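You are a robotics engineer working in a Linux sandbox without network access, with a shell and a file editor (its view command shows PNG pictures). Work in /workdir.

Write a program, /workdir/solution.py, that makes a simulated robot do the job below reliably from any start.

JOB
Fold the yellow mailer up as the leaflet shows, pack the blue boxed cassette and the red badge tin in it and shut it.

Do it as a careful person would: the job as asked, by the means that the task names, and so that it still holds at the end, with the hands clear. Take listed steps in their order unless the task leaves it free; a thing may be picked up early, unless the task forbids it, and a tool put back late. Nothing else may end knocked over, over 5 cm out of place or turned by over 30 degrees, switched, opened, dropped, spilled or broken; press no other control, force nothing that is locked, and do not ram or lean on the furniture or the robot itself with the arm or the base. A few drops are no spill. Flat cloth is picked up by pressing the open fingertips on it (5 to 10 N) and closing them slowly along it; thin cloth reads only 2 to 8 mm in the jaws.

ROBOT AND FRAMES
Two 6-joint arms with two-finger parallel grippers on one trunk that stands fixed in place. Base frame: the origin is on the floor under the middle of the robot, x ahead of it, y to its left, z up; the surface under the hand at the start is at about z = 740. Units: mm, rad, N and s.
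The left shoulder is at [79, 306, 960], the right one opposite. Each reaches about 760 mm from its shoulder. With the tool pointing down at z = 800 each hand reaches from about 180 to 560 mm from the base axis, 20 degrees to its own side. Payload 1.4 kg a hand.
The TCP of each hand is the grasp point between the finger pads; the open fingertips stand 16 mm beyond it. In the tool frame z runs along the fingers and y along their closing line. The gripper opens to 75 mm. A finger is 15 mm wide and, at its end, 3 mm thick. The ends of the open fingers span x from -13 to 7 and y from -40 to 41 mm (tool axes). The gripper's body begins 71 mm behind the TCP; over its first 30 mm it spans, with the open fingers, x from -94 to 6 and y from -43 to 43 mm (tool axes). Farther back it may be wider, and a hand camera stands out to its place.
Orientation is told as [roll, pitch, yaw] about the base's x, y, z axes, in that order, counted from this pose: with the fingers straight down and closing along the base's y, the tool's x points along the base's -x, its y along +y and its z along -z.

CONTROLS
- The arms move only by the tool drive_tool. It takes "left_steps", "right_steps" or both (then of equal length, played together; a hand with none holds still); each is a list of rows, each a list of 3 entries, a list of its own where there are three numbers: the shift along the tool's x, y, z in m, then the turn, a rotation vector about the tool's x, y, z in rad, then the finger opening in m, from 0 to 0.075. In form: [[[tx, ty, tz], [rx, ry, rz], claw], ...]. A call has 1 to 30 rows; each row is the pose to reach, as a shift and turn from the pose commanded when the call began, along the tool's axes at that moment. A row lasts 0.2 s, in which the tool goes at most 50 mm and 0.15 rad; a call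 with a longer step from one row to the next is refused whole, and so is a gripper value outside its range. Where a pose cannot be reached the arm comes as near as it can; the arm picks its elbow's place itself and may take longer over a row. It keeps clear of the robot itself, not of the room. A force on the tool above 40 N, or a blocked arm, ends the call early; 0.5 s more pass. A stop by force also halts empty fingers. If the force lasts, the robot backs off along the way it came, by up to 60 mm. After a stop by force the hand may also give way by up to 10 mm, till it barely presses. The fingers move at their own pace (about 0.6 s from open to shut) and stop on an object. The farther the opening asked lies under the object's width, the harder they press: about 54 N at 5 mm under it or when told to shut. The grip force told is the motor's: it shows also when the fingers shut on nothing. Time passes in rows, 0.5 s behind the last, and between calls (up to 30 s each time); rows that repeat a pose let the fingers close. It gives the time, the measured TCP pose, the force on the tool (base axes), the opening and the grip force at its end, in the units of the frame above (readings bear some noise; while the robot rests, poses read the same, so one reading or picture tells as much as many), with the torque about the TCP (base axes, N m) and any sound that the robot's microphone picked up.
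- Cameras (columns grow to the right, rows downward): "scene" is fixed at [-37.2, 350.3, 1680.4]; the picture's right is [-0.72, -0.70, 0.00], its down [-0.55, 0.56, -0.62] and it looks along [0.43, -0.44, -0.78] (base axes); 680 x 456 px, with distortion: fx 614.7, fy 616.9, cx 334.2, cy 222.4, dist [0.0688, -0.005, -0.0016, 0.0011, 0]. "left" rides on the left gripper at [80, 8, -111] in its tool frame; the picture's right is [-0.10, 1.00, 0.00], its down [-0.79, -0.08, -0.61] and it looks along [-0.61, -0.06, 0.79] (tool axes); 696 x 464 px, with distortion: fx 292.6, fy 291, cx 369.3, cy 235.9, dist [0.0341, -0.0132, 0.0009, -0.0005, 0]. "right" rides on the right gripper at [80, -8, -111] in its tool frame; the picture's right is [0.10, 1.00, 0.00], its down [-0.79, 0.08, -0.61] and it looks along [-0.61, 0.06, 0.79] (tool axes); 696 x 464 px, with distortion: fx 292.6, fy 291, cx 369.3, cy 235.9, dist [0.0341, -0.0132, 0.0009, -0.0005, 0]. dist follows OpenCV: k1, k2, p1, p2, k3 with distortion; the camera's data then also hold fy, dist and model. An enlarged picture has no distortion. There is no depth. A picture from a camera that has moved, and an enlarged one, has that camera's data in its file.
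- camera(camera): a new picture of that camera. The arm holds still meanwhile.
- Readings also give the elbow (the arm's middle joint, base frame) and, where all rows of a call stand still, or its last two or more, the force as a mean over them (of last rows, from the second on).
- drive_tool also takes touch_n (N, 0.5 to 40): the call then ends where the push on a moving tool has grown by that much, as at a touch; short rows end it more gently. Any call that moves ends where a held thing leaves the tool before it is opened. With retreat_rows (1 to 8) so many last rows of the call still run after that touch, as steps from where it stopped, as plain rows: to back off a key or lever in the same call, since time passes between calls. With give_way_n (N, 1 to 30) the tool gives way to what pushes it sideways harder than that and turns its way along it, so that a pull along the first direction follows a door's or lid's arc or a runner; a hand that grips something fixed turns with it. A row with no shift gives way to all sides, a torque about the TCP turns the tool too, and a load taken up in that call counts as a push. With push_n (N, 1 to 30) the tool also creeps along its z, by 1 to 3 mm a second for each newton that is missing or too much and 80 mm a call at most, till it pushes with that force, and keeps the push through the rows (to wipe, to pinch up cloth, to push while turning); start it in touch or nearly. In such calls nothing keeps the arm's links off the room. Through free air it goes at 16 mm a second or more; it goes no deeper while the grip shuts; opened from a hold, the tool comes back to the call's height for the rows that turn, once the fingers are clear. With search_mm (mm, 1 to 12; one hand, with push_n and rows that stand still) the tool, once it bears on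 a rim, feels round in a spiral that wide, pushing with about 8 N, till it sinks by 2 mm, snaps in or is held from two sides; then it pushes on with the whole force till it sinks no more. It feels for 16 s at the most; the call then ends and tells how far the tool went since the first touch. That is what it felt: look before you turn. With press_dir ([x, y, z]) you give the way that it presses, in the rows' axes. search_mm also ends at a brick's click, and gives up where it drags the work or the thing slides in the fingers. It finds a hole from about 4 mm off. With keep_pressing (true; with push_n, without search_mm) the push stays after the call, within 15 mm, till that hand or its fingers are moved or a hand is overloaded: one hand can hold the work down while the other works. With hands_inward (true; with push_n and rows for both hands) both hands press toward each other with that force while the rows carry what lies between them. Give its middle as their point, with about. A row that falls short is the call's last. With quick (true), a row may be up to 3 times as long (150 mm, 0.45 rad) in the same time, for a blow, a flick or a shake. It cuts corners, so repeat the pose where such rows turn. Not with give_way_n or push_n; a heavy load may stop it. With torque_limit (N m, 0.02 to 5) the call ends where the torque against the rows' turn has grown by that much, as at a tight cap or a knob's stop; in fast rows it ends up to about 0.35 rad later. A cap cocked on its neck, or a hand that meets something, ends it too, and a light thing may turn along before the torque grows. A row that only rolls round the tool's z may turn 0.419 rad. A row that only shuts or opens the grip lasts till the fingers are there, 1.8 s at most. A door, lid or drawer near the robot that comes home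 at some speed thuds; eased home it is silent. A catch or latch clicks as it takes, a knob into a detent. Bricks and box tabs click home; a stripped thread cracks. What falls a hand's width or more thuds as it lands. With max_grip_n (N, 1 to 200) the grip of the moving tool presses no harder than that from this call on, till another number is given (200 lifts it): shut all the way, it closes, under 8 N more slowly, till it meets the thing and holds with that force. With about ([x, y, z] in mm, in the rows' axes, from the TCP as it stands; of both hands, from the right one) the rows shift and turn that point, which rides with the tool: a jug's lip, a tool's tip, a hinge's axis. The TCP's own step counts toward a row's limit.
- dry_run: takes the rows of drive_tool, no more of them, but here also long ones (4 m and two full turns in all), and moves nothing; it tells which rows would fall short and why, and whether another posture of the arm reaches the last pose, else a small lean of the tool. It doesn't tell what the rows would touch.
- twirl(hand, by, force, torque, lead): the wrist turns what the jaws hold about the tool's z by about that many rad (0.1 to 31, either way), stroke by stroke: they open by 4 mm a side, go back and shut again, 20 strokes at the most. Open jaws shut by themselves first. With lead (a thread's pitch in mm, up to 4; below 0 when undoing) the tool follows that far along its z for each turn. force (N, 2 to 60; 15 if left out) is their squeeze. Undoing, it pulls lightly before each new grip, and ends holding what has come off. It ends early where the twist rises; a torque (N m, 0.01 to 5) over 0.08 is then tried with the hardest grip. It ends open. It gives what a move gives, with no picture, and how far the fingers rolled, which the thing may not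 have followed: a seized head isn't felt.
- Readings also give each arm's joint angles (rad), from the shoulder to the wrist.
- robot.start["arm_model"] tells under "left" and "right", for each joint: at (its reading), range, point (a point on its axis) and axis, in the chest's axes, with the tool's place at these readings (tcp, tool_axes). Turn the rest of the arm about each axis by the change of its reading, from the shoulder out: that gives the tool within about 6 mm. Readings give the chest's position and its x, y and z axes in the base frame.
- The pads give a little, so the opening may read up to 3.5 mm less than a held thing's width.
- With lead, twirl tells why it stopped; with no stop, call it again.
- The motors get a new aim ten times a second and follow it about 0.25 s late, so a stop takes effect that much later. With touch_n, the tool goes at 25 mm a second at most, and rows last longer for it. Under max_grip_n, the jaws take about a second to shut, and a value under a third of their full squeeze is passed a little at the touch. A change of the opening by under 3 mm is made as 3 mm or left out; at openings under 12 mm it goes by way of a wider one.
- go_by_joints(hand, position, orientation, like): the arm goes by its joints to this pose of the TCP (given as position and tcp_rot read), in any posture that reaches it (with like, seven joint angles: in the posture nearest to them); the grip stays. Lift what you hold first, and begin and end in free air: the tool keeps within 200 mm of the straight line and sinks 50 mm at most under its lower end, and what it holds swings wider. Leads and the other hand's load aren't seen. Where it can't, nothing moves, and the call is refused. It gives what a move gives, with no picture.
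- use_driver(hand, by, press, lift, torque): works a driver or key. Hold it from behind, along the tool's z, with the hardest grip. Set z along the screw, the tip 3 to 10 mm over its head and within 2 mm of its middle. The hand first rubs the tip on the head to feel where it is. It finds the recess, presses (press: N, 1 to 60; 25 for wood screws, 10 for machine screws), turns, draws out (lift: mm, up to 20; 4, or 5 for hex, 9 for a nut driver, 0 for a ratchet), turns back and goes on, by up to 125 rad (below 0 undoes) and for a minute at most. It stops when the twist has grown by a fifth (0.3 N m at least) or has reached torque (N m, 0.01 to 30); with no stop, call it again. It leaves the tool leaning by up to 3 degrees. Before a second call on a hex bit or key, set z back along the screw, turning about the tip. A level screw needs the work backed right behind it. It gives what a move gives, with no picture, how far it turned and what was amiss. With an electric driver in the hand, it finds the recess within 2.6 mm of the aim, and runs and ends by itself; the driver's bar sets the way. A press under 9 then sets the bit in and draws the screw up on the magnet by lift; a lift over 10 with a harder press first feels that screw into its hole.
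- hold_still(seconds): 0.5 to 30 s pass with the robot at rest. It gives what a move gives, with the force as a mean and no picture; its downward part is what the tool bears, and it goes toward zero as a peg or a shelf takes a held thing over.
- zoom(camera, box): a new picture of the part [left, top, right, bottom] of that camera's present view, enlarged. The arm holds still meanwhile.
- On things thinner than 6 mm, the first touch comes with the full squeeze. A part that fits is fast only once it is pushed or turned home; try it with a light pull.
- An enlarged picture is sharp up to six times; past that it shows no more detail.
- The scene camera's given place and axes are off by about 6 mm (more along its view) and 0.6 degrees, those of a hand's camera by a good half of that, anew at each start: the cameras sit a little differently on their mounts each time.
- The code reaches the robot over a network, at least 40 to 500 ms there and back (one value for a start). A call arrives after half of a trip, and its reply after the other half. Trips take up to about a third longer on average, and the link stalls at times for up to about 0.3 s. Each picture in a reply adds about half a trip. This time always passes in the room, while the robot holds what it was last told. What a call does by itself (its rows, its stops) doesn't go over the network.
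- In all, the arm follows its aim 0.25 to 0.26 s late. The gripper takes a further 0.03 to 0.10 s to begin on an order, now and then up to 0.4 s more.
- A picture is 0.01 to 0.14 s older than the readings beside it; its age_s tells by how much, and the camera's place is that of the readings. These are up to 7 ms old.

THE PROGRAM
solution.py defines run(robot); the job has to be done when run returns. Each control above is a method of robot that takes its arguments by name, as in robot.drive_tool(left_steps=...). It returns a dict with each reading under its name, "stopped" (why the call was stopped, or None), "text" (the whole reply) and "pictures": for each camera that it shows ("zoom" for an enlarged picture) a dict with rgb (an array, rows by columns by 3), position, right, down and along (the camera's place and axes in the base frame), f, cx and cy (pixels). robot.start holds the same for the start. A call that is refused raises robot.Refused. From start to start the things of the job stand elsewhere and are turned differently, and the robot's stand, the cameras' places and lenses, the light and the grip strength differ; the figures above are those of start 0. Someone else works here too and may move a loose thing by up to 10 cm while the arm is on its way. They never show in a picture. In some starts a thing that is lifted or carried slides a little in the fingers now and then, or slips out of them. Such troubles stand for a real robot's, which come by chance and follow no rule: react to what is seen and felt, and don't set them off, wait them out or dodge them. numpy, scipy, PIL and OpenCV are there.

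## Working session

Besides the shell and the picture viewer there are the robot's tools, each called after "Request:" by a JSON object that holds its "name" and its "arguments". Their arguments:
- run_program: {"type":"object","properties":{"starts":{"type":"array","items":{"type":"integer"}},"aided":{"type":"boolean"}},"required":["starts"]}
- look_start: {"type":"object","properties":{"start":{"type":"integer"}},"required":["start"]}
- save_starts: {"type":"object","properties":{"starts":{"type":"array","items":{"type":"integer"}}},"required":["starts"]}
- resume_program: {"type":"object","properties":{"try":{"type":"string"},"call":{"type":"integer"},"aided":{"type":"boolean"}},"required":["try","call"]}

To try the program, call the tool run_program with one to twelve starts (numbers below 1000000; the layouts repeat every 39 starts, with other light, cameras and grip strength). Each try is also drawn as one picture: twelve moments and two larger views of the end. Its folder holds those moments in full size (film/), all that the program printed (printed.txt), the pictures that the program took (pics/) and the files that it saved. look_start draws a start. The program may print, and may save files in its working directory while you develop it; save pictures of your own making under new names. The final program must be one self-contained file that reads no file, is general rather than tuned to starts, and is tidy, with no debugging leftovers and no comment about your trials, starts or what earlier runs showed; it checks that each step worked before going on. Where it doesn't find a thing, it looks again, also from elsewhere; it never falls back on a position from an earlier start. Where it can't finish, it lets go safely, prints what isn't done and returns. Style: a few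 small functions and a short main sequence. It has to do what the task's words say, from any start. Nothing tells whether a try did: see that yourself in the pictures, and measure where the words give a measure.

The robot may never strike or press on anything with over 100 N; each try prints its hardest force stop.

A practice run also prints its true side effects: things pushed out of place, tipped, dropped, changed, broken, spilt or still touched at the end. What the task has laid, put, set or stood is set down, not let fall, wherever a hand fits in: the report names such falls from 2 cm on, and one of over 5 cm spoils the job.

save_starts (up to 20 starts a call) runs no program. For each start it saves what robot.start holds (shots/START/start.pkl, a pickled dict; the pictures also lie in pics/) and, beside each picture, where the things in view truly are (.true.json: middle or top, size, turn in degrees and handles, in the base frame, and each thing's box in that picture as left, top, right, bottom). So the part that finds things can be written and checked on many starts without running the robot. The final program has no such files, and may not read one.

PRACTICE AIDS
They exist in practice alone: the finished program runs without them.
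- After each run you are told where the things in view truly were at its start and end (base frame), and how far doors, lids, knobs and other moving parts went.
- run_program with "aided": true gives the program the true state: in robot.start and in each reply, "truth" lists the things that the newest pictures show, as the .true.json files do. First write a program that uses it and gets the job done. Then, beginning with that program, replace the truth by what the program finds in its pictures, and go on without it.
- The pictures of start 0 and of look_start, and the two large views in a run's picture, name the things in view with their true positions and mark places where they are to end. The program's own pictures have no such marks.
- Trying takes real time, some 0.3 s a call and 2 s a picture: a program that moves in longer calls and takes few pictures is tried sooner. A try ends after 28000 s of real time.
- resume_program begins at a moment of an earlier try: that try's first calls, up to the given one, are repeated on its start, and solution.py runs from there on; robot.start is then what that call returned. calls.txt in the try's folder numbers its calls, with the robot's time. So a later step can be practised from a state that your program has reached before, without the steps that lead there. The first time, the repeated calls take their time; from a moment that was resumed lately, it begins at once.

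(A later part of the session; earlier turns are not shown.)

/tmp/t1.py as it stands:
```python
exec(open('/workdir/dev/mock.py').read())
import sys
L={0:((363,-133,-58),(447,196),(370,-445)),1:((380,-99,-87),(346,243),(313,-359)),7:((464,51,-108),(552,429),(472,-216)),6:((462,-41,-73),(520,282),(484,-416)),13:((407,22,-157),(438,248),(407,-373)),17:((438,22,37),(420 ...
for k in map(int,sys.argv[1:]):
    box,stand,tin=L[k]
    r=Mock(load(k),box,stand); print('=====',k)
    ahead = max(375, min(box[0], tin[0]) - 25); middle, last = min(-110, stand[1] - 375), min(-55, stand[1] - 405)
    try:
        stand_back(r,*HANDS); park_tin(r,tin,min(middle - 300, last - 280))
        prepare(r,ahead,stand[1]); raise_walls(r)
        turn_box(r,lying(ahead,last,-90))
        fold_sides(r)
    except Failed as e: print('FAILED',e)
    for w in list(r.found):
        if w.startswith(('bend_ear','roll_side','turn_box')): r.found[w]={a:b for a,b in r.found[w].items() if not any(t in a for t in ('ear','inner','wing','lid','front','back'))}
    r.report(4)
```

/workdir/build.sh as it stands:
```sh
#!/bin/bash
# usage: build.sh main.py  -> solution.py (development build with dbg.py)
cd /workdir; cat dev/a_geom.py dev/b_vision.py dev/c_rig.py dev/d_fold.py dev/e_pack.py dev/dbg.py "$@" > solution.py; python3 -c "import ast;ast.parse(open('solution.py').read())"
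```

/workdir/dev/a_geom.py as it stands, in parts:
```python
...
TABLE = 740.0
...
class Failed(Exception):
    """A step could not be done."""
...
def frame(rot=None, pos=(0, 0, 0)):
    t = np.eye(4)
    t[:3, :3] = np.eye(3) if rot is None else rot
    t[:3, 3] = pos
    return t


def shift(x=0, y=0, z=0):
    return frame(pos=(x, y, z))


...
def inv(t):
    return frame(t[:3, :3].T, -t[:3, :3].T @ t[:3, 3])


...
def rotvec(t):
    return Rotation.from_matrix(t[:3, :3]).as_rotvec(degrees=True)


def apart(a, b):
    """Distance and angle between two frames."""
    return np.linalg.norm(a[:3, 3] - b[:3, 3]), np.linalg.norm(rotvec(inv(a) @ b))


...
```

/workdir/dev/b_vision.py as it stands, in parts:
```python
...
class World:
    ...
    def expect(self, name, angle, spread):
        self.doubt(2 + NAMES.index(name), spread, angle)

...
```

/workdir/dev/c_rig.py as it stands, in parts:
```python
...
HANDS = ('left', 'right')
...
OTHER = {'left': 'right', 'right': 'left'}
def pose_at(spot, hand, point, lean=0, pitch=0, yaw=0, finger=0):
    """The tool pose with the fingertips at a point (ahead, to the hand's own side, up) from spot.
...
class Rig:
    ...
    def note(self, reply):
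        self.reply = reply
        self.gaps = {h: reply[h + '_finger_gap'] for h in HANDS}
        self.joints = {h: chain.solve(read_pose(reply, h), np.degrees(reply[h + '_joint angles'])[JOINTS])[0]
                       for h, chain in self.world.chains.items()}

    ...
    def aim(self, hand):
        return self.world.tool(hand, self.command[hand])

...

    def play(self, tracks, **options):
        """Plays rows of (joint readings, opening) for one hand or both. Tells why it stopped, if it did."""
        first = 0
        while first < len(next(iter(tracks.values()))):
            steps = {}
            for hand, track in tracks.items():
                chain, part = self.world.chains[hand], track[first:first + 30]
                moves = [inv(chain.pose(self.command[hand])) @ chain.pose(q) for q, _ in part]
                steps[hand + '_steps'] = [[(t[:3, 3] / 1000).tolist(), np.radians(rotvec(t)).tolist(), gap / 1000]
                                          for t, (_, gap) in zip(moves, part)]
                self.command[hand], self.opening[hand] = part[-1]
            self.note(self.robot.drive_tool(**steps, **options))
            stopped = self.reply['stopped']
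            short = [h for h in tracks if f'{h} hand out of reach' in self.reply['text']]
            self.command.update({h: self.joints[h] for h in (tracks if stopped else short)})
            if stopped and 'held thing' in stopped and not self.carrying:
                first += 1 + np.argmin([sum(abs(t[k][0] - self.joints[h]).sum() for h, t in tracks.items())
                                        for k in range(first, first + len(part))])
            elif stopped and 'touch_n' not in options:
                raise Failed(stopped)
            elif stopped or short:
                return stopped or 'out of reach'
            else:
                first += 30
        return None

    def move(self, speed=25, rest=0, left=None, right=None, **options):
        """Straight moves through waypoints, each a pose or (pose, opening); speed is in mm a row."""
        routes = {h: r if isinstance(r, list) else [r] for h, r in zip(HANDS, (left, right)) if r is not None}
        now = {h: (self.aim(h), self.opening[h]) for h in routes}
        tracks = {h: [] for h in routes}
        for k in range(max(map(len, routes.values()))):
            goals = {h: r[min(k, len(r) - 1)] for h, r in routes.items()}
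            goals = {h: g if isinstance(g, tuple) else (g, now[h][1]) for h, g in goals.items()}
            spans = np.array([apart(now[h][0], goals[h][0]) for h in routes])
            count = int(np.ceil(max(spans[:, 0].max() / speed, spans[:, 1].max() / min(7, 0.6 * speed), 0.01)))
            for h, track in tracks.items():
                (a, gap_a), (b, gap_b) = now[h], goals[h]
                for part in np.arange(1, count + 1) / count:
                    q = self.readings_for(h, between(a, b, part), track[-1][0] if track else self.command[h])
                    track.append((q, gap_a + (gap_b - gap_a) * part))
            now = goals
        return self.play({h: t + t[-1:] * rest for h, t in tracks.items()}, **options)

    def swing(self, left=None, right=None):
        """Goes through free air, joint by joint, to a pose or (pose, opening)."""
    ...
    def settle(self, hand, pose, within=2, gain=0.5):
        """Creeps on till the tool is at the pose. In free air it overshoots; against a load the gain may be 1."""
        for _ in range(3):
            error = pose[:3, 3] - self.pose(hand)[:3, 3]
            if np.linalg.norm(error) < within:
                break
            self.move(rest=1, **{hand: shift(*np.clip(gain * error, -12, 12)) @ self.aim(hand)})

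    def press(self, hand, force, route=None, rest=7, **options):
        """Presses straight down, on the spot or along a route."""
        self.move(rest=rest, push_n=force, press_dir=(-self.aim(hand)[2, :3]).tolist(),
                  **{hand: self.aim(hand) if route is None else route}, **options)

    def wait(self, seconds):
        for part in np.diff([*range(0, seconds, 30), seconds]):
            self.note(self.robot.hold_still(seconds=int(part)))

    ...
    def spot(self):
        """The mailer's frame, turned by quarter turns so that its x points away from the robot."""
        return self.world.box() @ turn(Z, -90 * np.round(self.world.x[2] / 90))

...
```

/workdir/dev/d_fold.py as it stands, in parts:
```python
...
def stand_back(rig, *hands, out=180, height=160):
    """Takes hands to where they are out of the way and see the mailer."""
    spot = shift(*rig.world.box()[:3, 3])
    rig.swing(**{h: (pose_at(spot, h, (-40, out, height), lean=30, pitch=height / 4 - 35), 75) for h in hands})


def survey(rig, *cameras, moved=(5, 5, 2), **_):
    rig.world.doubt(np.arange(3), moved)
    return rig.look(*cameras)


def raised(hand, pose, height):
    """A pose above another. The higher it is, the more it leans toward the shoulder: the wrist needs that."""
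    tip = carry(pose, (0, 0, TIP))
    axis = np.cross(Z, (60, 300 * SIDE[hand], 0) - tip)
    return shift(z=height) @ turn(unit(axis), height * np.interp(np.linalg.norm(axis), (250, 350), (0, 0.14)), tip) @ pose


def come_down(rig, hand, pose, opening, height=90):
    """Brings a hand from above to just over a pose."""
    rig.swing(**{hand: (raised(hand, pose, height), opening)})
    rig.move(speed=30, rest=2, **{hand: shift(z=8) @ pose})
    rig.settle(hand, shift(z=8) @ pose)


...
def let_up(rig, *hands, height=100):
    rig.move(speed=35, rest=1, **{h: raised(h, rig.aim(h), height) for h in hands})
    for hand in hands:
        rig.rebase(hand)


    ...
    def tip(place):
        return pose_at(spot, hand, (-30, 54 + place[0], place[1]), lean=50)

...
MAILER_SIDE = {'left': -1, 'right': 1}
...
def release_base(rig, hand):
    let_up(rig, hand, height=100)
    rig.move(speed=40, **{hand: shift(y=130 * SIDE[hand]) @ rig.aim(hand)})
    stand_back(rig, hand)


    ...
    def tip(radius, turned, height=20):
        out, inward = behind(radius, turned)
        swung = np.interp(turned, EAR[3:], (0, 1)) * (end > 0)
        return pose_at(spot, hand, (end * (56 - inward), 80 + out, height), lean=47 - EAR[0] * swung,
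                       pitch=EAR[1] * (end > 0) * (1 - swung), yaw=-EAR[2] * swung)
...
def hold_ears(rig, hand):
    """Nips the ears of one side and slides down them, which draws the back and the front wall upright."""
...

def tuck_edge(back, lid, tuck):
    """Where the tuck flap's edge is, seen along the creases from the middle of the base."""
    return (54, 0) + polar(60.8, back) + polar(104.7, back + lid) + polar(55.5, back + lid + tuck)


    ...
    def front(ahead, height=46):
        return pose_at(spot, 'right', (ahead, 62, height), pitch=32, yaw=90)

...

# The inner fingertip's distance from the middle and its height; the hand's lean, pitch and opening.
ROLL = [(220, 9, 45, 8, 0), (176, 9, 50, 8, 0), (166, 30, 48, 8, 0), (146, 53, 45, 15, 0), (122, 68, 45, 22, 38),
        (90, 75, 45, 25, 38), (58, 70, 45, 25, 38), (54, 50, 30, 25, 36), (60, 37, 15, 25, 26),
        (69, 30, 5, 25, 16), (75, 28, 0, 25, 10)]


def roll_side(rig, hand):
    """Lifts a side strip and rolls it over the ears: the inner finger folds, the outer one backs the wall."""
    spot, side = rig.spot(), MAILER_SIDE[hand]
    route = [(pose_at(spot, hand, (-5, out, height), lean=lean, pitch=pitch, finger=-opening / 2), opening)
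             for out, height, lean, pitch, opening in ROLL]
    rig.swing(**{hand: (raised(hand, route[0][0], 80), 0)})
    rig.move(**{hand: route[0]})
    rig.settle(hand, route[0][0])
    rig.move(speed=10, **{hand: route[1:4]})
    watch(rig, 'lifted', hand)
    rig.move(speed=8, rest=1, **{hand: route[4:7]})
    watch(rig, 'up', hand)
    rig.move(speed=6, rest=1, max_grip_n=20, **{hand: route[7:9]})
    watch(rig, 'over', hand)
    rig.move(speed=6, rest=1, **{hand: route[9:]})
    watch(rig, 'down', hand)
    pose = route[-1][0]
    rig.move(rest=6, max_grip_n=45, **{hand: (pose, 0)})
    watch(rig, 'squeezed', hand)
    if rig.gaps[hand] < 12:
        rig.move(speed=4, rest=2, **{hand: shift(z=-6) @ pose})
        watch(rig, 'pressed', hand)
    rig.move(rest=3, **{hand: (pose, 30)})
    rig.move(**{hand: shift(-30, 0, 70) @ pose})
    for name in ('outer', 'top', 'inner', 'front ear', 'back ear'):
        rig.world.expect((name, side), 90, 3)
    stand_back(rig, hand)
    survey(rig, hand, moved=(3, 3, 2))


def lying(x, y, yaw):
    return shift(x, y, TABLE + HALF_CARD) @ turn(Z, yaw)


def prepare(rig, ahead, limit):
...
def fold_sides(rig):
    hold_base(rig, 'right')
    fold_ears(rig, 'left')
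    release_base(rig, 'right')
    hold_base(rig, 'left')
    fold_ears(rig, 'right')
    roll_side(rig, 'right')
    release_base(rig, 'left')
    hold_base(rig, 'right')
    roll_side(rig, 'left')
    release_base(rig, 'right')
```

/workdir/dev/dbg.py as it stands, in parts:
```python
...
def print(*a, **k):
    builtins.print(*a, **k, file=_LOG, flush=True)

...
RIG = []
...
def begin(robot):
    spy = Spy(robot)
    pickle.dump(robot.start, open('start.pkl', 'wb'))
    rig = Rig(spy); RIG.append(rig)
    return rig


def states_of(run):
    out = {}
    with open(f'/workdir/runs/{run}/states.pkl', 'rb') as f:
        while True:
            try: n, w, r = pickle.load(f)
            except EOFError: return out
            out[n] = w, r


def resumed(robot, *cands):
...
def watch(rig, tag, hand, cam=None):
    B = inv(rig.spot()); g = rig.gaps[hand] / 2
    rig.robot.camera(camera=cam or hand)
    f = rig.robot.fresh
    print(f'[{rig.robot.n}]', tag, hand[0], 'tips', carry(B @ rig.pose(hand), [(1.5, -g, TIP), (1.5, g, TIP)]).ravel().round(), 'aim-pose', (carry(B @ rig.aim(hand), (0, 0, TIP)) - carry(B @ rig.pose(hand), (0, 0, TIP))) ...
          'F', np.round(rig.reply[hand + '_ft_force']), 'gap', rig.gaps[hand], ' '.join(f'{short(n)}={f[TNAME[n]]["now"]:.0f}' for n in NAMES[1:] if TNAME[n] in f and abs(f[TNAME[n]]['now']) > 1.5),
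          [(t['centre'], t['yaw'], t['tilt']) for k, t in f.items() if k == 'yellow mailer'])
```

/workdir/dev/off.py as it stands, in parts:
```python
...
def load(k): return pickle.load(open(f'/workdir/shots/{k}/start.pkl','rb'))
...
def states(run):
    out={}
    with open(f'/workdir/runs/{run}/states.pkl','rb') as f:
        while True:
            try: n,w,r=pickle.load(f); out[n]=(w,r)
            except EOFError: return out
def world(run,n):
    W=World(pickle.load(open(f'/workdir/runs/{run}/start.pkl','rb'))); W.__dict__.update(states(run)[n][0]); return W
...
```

```bash
cd /workdir; python3 - <<'EOF'
s=open('dev/dbg.py').read()
a=s.index("    with open(f'/workdir/runs/{run}/states.pkl', 'rb') as f:\n        while True:\n            n, w, r = pickle.load(f)\n            if n == call: break")
b=s.index("    RIG.append(rig)\n    return rig\n\n\nTNAME")
s=s[:a]+"""    ss = states_of(run); w, r = ss[call]
    rig.world.__dict__.update(w); rig.__dict__.update(r); rig.reply = now
    if call - 1 in ss and not now['stopped']:
        rig.command, rig.opening = ss[call - 1][1]['command'], ss[call - 1][1]['opening']
"""+s[b:]
open('dev/dbg.py','w').write(s)
s=open('dev/c_rig.py').read()
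a=s.index("    def play("); b=s.index("    def move(")
s=s[:a]+'''    def play(self, tracks, **options):
        """Plays rows of (joint readings, opening) for one hand or both. Tells why it stopped, if it did."""
        chains = self.world.chains
        while len(next(iter(tracks.values()))):
            leap = np.array([apart(chains[h].pose(self.command[h]), chains[h].pose(t[0][0])) for h, t in tracks.items()])
            count, steps = int((leap / (45, 8)).max()), {}
            tracks = {h: [(q, t[0][1]) for q in np.linspace(self.command[h], t[0][0], count + 2)[1:-1]] + t
                      for h, t in tracks.items()}
            for hand, track in tracks.items():
                moves = [inv(chains[hand].pose(self.command[hand])) @ chains[hand].pose(q) for q, _ in track[:30]]
                steps[hand + '_steps'] = [[(t[:3, 3] / 1000).tolist(), np.radians(rotvec(t)).tolist(), gap / 1000]
                                          for t, (_, gap) in zip(moves, track)]
                self.command[hand], self.opening[hand] = track[:30][-1]
            self.note(self.robot.drive_tool(**steps, **options))
            stopped, done = self.reply['stopped'], 30
            short = [h for h in tracks if f'{h} hand out of reach' in self.reply['text']]
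            self.command.update({h: self.joints[h] for h in (tracks if stopped else short)})
            if stopped and 'held thing' in stopped and not self.carrying:
                done = 1 + np.argmin(sum(abs(np.array([q for q, _ in t[:30]]) - self.joints[h]).sum(1) for h, t in tracks.items()))
            elif stopped and 'touch_n' not in options:
                raise Failed(stopped)
            elif stopped or short:
                return stopped or 'out of reach'
            tracks = {h: t[done:] for h, t in tracks.items()}
        return None

'''+s[b:]
open('dev/c_rig.py','w').write(s)
EOF
cat > dev/x5.py <<'EOF'


def run(robot):
    rig, c = resumed(robot, ('038_start1', 332)); W = rig.world
    hand = 'right'; spot = rig.spot() @ shift(y=2)
    try:
        rig.press('left', 15, (rig.aim('left'), 16), rest=4, keep_pressing=True)
        watch(rig, 'holder open', hand)
        for out, height, lean, opening in ((52, 58, 35, 40), (49, 45, 25, 40), (53, 31, 15, 33), (60, 20, 7, 25), (67, 14, 2, 18), (71, 10, 0, 14), (75, 7, 0, 0)):
            pose = pose_at(spot, hand, (-2, out, height), lean=lean, pitch=25, finger=-max(opening, 10) / 2)
            rig.move(speed=6, rest=1 if opening else 6, max_grip_n=20, right=(pose, opening))
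            watch(rig, 'step', hand)
        rig.move(rest=3, right=(pose, 30))
        watch(rig, 'open', hand)
    except Failed as e:
        print('FAILED', e)
    rig.robot.hold_still(seconds=0.5)
EOF
./build.sh dev/x_common.py dev/x5.py
```

```text
(no output)
```

Request:
{"name": "resume_program", "arguments": {"try": "038_start1", "call": 332, "aided": true}}

```text
start 1: the program ran to its end; ended at 640 s after 19 calls; force stops 0; side effects: tape mailer is still touched; picture: runs/041_start1/film.png
truly, at the start (base frame, mm): yellow mailer middle [380.0, -99.0, 741.0], turned -87.0 degrees; blue boxed cassette middle [346.0, 243.0, 783.0], turned -89.0 degrees; yellow mailer inside top [384.0, -98.0, 743.0], turned -87.0 degrees; red badge tin middle [313.0, -359.0, 749.0], turned 164.0 degrees; yellow mailer left front ear middle [290.0, 0.0, 741.0], turned to -0.0 degrees (shut 90.0, open 0.0); yellow mailer left wall top middle [371.0, 49.0, 741.0], turned to 0.0 degrees (shut 90.0, open 0.0); yellow mailer left inner wall middle [369.0, 82.0, 741.0], turned to 0.0 degrees (shut 90.0, open 0.0); yellow mailer left outer wall middle [373.0, 15.0, 741.0], turned to -0.0 degrees (shut 90.0, open 0.0); yellow mailer right front ear middle [303.0, -207.0, 741.0], turned to -0.0 degrees (shut 90.0, open 0.0); yellow mailer right outer wall middle [387.0, -213.0, 741.0], turned to -0.0 degrees (shut 90.0, open 0.0); yellow mailer right wall top middle [389.0, -246.0, 741.0], turned to 0.0 degrees (shut 90.0, open 0.0); yellow mailer front wall middle [296.0, -104.0, 741.0], turned to 0.0 degrees (shut 90.0, open 0.0); yellow mailer right inner wall middle [391.0, -280.0, 741.0], turned to 0.0 degrees (shut 90.0, open 0.0); yellow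 mailer left back ear middle [456.0, 10.0, 741.0], turned to 0.0 degrees (shut 90.0, open 0.0); yellow mailer right back ear middle [469.0, -197.0, 741.0], turned to 0.0 degrees (shut 90.0, open 0.0); cassette stand middle [346.0, 243.0, 750.0], turned -89.0 degrees
truly, at the end (base frame, mm): yellow mailer middle [393.0, -168.0, 741.0], turned -92.0 degrees; blue boxed cassette middle [346.0, 243.0, 783.0], turned -89.0 degrees; yellow mailer right outer wall middle [391.0, -252.0, 772.0], turned to 89.7 degrees (shut 90.0, open 0.0); yellow mailer right inner wall middle [391.0, -245.0, 774.0], turned to 104.4 degrees (shut 90.0, open 0.0); yellow mailer right front ear middle [360.0, -248.0, 771.0], turned to 89.5 degrees (shut 90.0, open 0.0); yellow mailer left front ear middle [364.0, -87.0, 771.0], turned to 88.9 degrees (shut 90.0, open 0.0); yellow mailer left outer wall middle [396.0, -54.0, 742.0], turned to 0.1 degrees (shut 90.0, open 0.0); yellow mailer right wall top middle [391.0, -248.0, 803.0], turned to 74.7 degrees (shut 90.0, open 0.0); yellow mailer left back ear middle [427.0, -88.0, 772.0], turned to 86.2 degrees (shut 90.0, open 0.0); yellow mailer right back ear middle [422.0, -249.0, 772.0], turned to 89.5 degrees (shut 90.0, open 0.0); yellow mailer left wall top middle [397.0, -20.0, 742.0], turned to -0.5 degrees (shut 90.0, open 0.0); yellow mailer front wall middle [338.0, -167.0, 772.0], turned to 87.9 degrees (shut 90.0, open 0.0); yellow mailer left inner wall middle [398.0, 10.0, 753.0], turned to 23.5 degrees (shut 90.0, open 0.0); yellow mailer back wall middle [448.0, -170.0, 772.0], turned to 87.7 degrees (shut 90.0, open 0.0); yellow mailer right lid wing middle [471.0, -265.0, 850.0], turned to 1.2 degrees (shut 90.0, open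 0.0); yellow mailer left lid wing middle [476.0, -76.0, 849.0], turned to 0.1 degrees (shut 90.0, open 0.0)
truly, parts that move: yellow mailer left front ear turns from 90 (shut) to 0 (open) degrees: -0 at the start, -0 to 88.9 on the way, 88.9 at the end; yellow mailer left wall top turns from 90 (shut) to 0 (open) degrees: 0 at the start, -0.5 to 0 on the way, -0.5 at the end; yellow mailer left inner wall turns from 90 (shut) to 0 (open) degrees: 0 at the start, 0 to 23.5 on the way, 23.5 at the end; yellow mailer left outer wall turns from 90 (shut) to 0 (open) degrees: -0 at the start, -0 to 0.1 on the way, 0.1 at the end; yellow mailer right front ear turns from 90 (shut) to 0 (open) degrees: -0 at the start, -0 to 90 on the way, 89.5 at the end; yellow mailer right outer wall turns from 90 (shut) to 0 (open) degrees: -0 at the start, -0 to 90.4 on the way, 89.7 at the end; yellow mailer right wall top turns from 90 (shut) to 0 (open) degrees: 0 at the start, 0 to 90.2 on the way, 74.7 at the end; yellow mailer front wall turns from 90 (shut) to 0 (open) degrees: 0 at the start, 0 to 91.9 on the way, 87.9 at the end
```

```bash
cd /workdir; cut -c1-300 runs/041_start1/log.txt
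```

```text
resumed ('038_start1', 332) 0.6024525986206353
[334] holder open r tips [ -3. -86.  44.  -3. -59.  71.] aim-pose [-2.  1. -1.] F [ 1. -2.  2.] gap 38.4 front=92 back=90 front earR=90 back earR=90 outerR=90 topR=50 innerR=33 front earL=89 back earL=86 innerL=24 [([393.0, -168.0, 741.0], -91.0, 0)]
[336] step r tips [ -1. -81.  38.  -2. -50.  60.] aim-pose [-1. -1. -2.] F [-2. -3.  2.] gap 38.4 front=92 back=90 front earR=90 back earR=90 outerR=90 topR=63 innerR=46 front earL=89 back earL=86 innerL=24 [([393.0, -168.0, 741.0], -91.0, 0)]
[338] step r tips [  2. -81.  30.   1. -46.  47.] aim-pose [-3. -1. -2.] F [-2. -2.  0.] gap 38.4 front=91 back=90 front earR=90 back earR=90 outerR=90 topR=67 innerR=61 front earL=89 back earL=86 innerL=24 [([393.0, -168.0, 741.0], -91.0, 0)]
[340] step r tips [  2. -81.  25.   1. -49.  34.] aim-pose [-4. -2. -3.] F [-1. -2.  1.] gap 33.0 front=89 back=88 front earR=89 back earR=89 outerR=89 topR=79 innerR=67 front earL=89 back earL=86 innerL=24 [([393.0, -168.0, 741.0], -91.0, 0)]
[342] step r tips [  2. -81.  19.   2. -57.  23.] aim-pose [-4. -2. -3.] F [-4. -2.  4.] gap 24.6 front=88 back=88 front earR=89 back earR=89 outerR=89 topR=90 innerR=71 front earL=89 back earL=86 innerL=24 [([393.0, -168.0, 741.0], -91.0, 0)]
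[344] step r tips [  2. -81.  18.   2. -59.  20.] aim-pose [-4. -4. -5.] F [-8. -3. 19.] gap 21.4 front=88 back=88 front earR=89 back earR=89 outerR=89 topR=90 innerR=74 front earL=89 back earL=86 innerL=24 [([393.0, -168.0, 741.0], -91.0, 0)]
[346] step r tips [  2. -81.  16.   1. -60.  17.] aim-pose [-3. -6. -6.] F [-11.  -3.  28.] gap 21.4 front=88 back=88 front earR=90 back earR=90 outerR=90 topR=88 innerR=76 front earL=89 back earL=86 innerL=24 [([393.0, -168.0, 741.0], -91.0, 0)]
[348] step r tips [  5. -82.  12.   5. -66.  12.] aim-pose [-7. -4. -5.] F [-7. -3. 16.] gap 15.4 front=88 back=88 front earR=90 back earR=90 outerR=90 topR=70 innerR=105 front earL=89 back earL=86 innerL=24 [([393.0, -168.0, 741.0], -91.0, 0)]
[350] open r tips [  5. -92.  12.   5. -62.  12.] aim-pose [-7. -1. -5.] F [ 0. -0. -1.] gap 29.8 front=88 back=88 front earR=90 back earR=90 outerR=90 topR=75 innerR=104 front earL=89 back earL=86 innerL=24 [([393.0, -168.0, 741.0], -92.0, 0)]
```

```bash
cd /workdir
cat > /tmp/s.py <<'EOF'
exec(open('/workdir/dev/off.py').read())
m=moves('041_start1')
print(m[-2]['raw']['text']); print(m[-2]['raw'].keys())
for k in m: print(k['n'], {a:b for a,b in k['raw'].items() if 'sound' in a or 'hear' in a}, k['raw']['right_grasp_force'])
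EOF
python3 /tmp/s.py | cut -c1-400
cat > dev/x5.py <<'EOF'


def run(robot):
    rig, c = resumed(robot, ('041_start1', 350)); W = rig.world
    hand = 'right'; spot = rig.spot() @ shift(y=2)
    try:
        rig.move(rest=6, max_grip_n=45, right=(rig.aim(hand), 0))
        watch(rig, 'squeezed', hand)
        rig.move(rest=3, right=(rig.aim(hand), 30))
        watch(rig, 'open', hand)
        rig.move(right=pose_at(spot, hand, (-2, 80, 80), pitch=25))
        top = pose_at(spot, hand, (-2, 79, 62), pitch=25)
        rig.move(rest=3, right=(shift(z=8) @ top, 0))
        rig.settle(hand, shift(z=8) @ top)
        for f in (10, 25):
            rig.press(hand, f, rest=10)
            watch(rig, 'pressed', hand)
        let_up(rig, hand, height=60)
        watch(rig, 'up', hand)
        rig.wait(10)
        stand_back(rig, hand)
        watch(rig, 'up', hand)
    except Failed as e:
        print('FAILED', e)
    rig.robot.hold_still(seconds=0.5)
EOF
./build.sh dev/x_common.py dev/x5.py
```

```text
t: 634.8
left_position: [381.0, -102.2, 768.0]
left_tcp_rot: [-0.043, -0.437, 0.01]
left_ft_force: [-3.4, 5.2, 16.9]
left_mean force: [-3.36, 4.32, 17.35]
left_still pressing with: 15
left_ft_torque: [0.03, 0.15, 0.01]
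left_finger_gap: 15.4
left_grasp_force: 0.1
left_joint angles: [0.937, 0.97, 0.0, 1.253, 0.616, 1.894, 0.888]
left_elbow: [200.9, 108.0, 1108.9]
right_position: [380.6, -244.8, 769.4]
right_tcp_rot: [0.007, -0.482, -0.021]
right_ft_force: [-6.7, -3.1, 15.9]
right_mean force: [-5.04, -0.19, 21.82]
right_ft_torque: [0.31, -0.1, 0.14]
right_finger_gap: 15.4
right_grasp_force: 12.1
right_joint angles: [0.192, 0.34, 0.0, 2.424, -0.096, 1.663, 0.188]
right_elbow: [165.8, -278.8, 1209.1]
right joints allow a turn about the tool's z of: [1.92, -0.349]
chest position: [-0.6, 0.0, 960.1]
chest axes: [[1.0, 0.0, 0.0005], [0.0, 1.0, -0.0002], [-0.0005, 0.0002, 1.0]]
dict_keys(['stopped', 'text', 't', 'left_position', 'left_tcp_rot', 'left_ft_force', 'left_mean force', 'left_still pressing with', 'left_ft_torque', 'left_finger_gap', 'left_grasp_force', 'left_joint angles', 'left_elbow', 'right_position', 'right_tcp_rot', 'right_ft_force', 'right_mean force', 'right_ft_torque', 'right_finger_gap', 'right_grasp_force', 'right_joint angles', 'right_elbow', "right
333 {} 0.1
335 {} 0.8
337 {} 0.7
339 {} 1.1
341 {} 0.7
343 {} 18.0
345 {} 18.7
347 {} 12.1
349 {} 0.0
```

Request:
{"name": "resume_program", "arguments": {"try": "041_start1", "call": 350, "aided": true}}

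```text
start 1: the program ran to its end; ended at 670 s after 17 calls; force stops 0; side effects: tape mailer is still touched; tape mailer left side is still touched; picture: runs/042_start1/film.png
truly, at the start (base frame, mm): yellow mailer middle [380.0, -99.0, 741.0], turned -87.0 degrees; blue boxed cassette middle [346.0, 243.0, 783.0], turned -89.0 degrees; yellow mailer inside top [384.0, -98.0, 743.0], turned -87.0 degrees; red badge tin middle [313.0, -359.0, 749.0], turned 164.0 degrees; yellow mailer left front ear middle [290.0, 0.0, 741.0], turned to -0.0 degrees (shut 90.0, open 0.0); yellow mailer left wall top middle [371.0, 49.0, 741.0], turned to 0.0 degrees (shut 90.0, open 0.0); yellow mailer left inner wall middle [369.0, 82.0, 741.0], turned to 0.0 degrees (shut 90.0, open 0.0); yellow mailer left outer wall middle [373.0, 15.0, 741.0], turned to -0.0 degrees (shut 90.0, open 0.0); yellow mailer right front ear middle [303.0, -207.0, 741.0], turned to -0.0 degrees (shut 90.0, open 0.0); yellow mailer right outer wall middle [387.0, -213.0, 741.0], turned to -0.0 degrees (shut 90.0, open 0.0); yellow mailer right wall top middle [389.0, -246.0, 741.0], turned to 0.0 degrees (shut 90.0, open 0.0); yellow mailer front wall middle [296.0, -104.0, 741.0], turned to 0.0 degrees (shut 90.0, open 0.0); yellow mailer right inner wall middle [391.0, -280.0, 741.0], turned to 0.0 degrees (shut 90.0, open 0.0); yellow mailer left back ear middle [456.0, 10.0, 741.0], turned to 0.0 degrees (shut 90.0, open 0.0); yellow mailer right back ear middle [469.0, -197.0, 741.0], turned to 0.0 degrees (shut 90.0, open 0.0); cassette stand middle [346.0, 243.0, 750.0], turned -89.0 degrees
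truly, at the end (base frame, mm): yellow mailer middle [393.0, -169.0, 741.0], turned -92.0 degrees; blue boxed cassette middle [346.0, 243.0, 783.0], turned -89.0 degrees; yellow mailer inside top [397.0, -169.0, 743.0], turned -92.0 degrees; red badge tin middle [313.0, -442.0, 749.0], turned 163.0 degrees; yellow mailer left front ear middle [364.0, -87.0, 771.0], turned to 88.9 degrees (shut 90.0, open 0.0); yellow mailer left outer wall middle [396.0, -55.0, 742.0], turned to 0.0 degrees (shut 90.0, open 0.0); yellow mailer left back ear middle [427.0, -88.0, 771.0], turned to 86.2 degrees (shut 90.0, open 0.0); yellow mailer left wall top middle [397.0, -21.0, 742.0], turned to -0.5 degrees (shut 90.0, open 0.0); yellow mailer left inner wall middle [398.0, 10.0, 753.0], turned to 23.5 degrees (shut 90.0, open 0.0); yellow mailer front wall middle [338.0, -167.0, 772.0], turned to 88.1 degrees (shut 90.0, open 0.0); yellow mailer back wall middle [448.0, -170.0, 772.0], turned to 88.0 degrees (shut 90.0, open 0.0); yellow mailer left lid wing middle [476.0, -76.0, 850.0], turned to 0.1 degrees (shut 90.0, open 0.0); yellow mailer lid middle [473.0, -171.0, 849.0], turned to -24.8 degrees (shut 90.0, open 0.0); yellow mailer right inner wall middle [391.0, -245.0, 773.0], turned to 91.5 degrees (shut 90.0, open 0.0); yellow mailer right wall top middle [391.0, -249.0, 803.0], turned to 87.8 degrees (shut 90.0, open 0.0); yellow mailer right front ear middle [360.0, -248.0, 771.0], turned to 89.5 degrees (shut 90.0, open 0.0)
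truly, parts that move: yellow mailer left front ear turns from 90 (shut) to 0 (open) degrees: -0 at the start, -0 to 88.9 on the way, 88.9 at the end; yellow mailer left wall top turns from 90 (shut) to 0 (open) degrees: 0 at the start, -0.5 to 0 on the way, -0.5 at the end; yellow mailer left inner wall turns from 90 (shut) to 0 (open) degrees: 0 at the start, 0 to 23.5 on the way, 23.5 at the end; yellow mailer left outer wall turns from 90 (shut) to 0 (open) degrees: -0 at the start, -0 to 0.1 on the way, 0 at the end; yellow mailer right front ear turns from 90 (shut) to 0 (open) degrees: -0 at the start, -0 to 90 on the way, 89.5 at the end; yellow mailer right outer wall turns from 90 (shut) to 0 (open) degrees: -0 at the start, -0 to 90.4 on the way, 89.5 at the end; yellow mailer right wall top turns from 90 (shut) to 0 (open) degrees: 0 at the start, 0 to 90.2 on the way, 87.8 at the end; yellow mailer front wall turns from 90 (shut) to 0 (open) degrees: 0 at the start, 0 to 91.9 on the way, 88.1 at the end
```

```bash
cd /workdir; cut -c1-300 runs/042_start1/log.txt
```

```text
resumed ('041_start1', 350) 0.46420662867905715
[352] squeezed r tips [  5. -81.  12.   5. -72.  12.] aim-pose [-7. -2. -5.] F [-1. -1.  0.] gap 8.6 front=88 back=88 front earR=90 back earR=90 outerR=90 topR=76 innerR=105 front earL=89 back earL=86 innerL=24 [([393.0, -168.0, 741.0], -92.0, 0)]
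[354] open r tips [  6. -91.  12.   5. -61.  12.] aim-pose [-7. -2. -5.] F [-1. -1. -1.] gap 29.4 front=88 back=88 front earR=90 back earR=90 outerR=90 topR=76 innerR=104 front earL=89 back earL=86 innerL=24 [([393.0, -168.0, 741.0], -92.0, 0)]
   [357] drive_tool: None | heard: click, click
[358] pressed r tips [ -3. -78.  65.  -3. -78.  65.] aim-pose [1. 1. 5.] F [-4. -0. 12.] gap 0.0 front=88 back=88 front earR=90 back earR=90 outerR=90 topR=85 innerR=94 front earL=89 back earL=86 innerL=24 [([393.0, -168.0, 741.0], -92.0, 0)]
[360] pressed r tips [ -4. -78.  62.  -4. -78.  62.] aim-pose [2. 1. 8.] F [-8. -0. 26.] gap 0.0 front=88 back=88 front earR=90 back earR=90 outerR=90 topR=89 innerR=91 front earL=89 back earL=86 innerL=24 [([393.0, -168.0, 741.0], -92.0, 0)]
[363] up r tips [  1. -77. 116.   1. -77. 116.] aim-pose [1. 0. 0.] F [ 2. -0. -0.] gap 0.0 front=88 back=88 front earR=90 back earR=90 outerR=90 topR=88 innerR=92 front earL=89 back earL=86 innerL=24 [([393.0, -168.0, 741.0], -92.0, 0)]
[366] up r tips [ -28. -220.  140.  -29. -154.  175.] aim-pose [-4.  5.  3.] F [-5.  4. -0.] gap 74.6 front=88 back=88 lid=-25 front earR=90 topR=88 innerR=92 front earL=89 back earL=86 innerL=24 [([393.0, -169.0, 741.0], -92.0, 0)]
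```

```bash
cd /workdir
python3 - <<'EOF'
s=open('dev/d_fold.py').read()
a=s.index("def tuck_edge("); b=s.index("def lying(")
s=s[:a]+'''# The inner fingertip's distance from the middle and its height; the hand's lean, pitch and opening.
LIFT = [(220, 9, 45, 8, 0), (176, 9, 50, 8, 0), (166, 30, 48, 8, 0), (146, 53, 45, 15, 0), (122, 70, 45, 22, 38),
        (90, 78, 45, 25, 38), (57, 72, 45, 25, 39)]
ROLL = [(52, 58, 35, 25, 40), (49, 45, 25, 25, 40), (52, 29, 15, 25, 34), (59, 17, 7, 25, 26), (67, 14, 2, 25, 18),
        (75, 14, 0, 25, 10)]


def roll_side(rig, hand, loosen=False):
    """Lifts a side strip and rolls it over the ears: the inner finger folds, the outer one backs the wall."""
    spot, side, holder = rig.spot(), MAILER_SIDE[hand], OTHER[hand]
    lift, roll = ([(pose_at(spot, hand, (-2, out, height), lean=lean, pitch=pitch, finger=-opening / 2), opening)
                   for out, height, lean, pitch, opening in rows] for rows in (LIFT, ROLL))
    rig.swing(**{hand: (raised(hand, lift[0][0], 80), 0)})
    rig.move(**{hand: lift[0]})
    rig.settle(hand, lift[0][0])
    rig.move(speed=10, **{hand: lift[1:4]})
    watch(rig, 'lifted', hand)
    rig.move(speed=8, rest=1, **{hand: lift[4:]})
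    watch(rig, 'up', hand)
    if loosen:
        rig.press(holder, 15, (rig.aim(holder), 16), rest=4, keep_pressing=True)
    rig.move(speed=6, rest=1, max_grip_n=25, **{hand: roll[:4]})
    watch(rig, 'over', hand)
    rig.move(speed=6, rest=7, **{hand: roll[4:] + [(roll[-1][0], 0)]})
    watch(rig, 'squeezed', hand)
    if rig.gaps[hand] > 11:
        rig.move(rest=6, max_grip_n=50, **{hand: (roll[-1][0], 0)})
        watch(rig, 'squeezed', hand)
    wall = rig.tip(hand)
    rig.move(rest=3, **{hand: (rig.aim(hand), 30)})
    watch(rig, 'open', hand)
    top = shift(*wall[:2], TABLE + 66) @ frame(spot[:3, :3]) @ pose_at(np.eye(4), hand, (0, 0, 0), pitch=25)
    rig.move(rest=3, **{hand: [shift(z=22) @ top, (shift(z=22) @ top, 0)]})
    rig.move(rest=1, **{hand: shift(z=6) @ top})
    rig.settle(hand, shift(z=6) @ top, within=1.5)
    rig.press(hand, 20, rest=10)
    watch(rig, 'pressed', hand)
    let_up(rig, hand, height=50)
    for name in ('outer', 'top', 'inner', 'front ear', 'back ear'):
        rig.world.expect((name, side), 90, 2)
    for name in ('front', 'back'):
        rig.world.expect(name, 88, 2)
    stand_back(rig, hand)
    survey(rig, hand, moved=(4, 4, 2))


def hold_wall(rig, hand):
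    """Holds the box by a finished side wall."""
    pose = pose_at(rig.spot(), hand, (-22, 80, 22), pitch=32)
    come_down(rig, hand, pose, 32, 75)
    rig.move(rest=6, max_grip_n=40, **{hand: (rig.aim(hand), 0)})
    rig.press(hand, 10, keep_pressing=True)
    survey(rig, OTHER[hand], moved=(4, 4, 2))


def release_wall(rig, hand):
    rig.move(rest=3, **{hand: (rig.aim(hand), 32)})
    let_up(rig, hand, height=75)
    stand_back(rig, hand)


'''+s[b:]
s=s[:s.index("    roll_side(rig, 'right')\n    release_base")]+"""    release_base(rig, 'left')
    roll_sides(rig)


def roll_sides(rig):
    hold_ears(rig, 'left')
    roll_side(rig, 'right', True)
    let_up(rig, 'left', height=100)
    stand_back(rig, 'left')
    hold_wall(rig, 'right')
    roll_side(rig, 'left')
    release_wall(rig, 'right')
"""
open('dev/d_fold.py','w').write(s)
EOF
cat > dev/x5.py <<'EOF'


def run(robot):
    rig, c = resumed(robot, ('037_start1', 304)); W = rig.world
    try:
        roll_sides(rig)
        survey(rig, *HANDS)
    except Failed as e:
        print('FAILED', e)
    rig.robot.hold_still(seconds=0.5)
EOF
./build.sh dev/x_common.py dev/x5.py;  python3 /tmp/t1.py 1 6 | grep -v '^turn' | grep -v bend_wall | tail -22
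```

```text
===== 1
time 535.6 pics 27
===== 6
stand_back:21 r:J5=-6
come_down:39<pinch_up:178 r:J5=-5
pinch_up:180<lift_flap:193 r:J5=-5
time 535.6 pics 28
```

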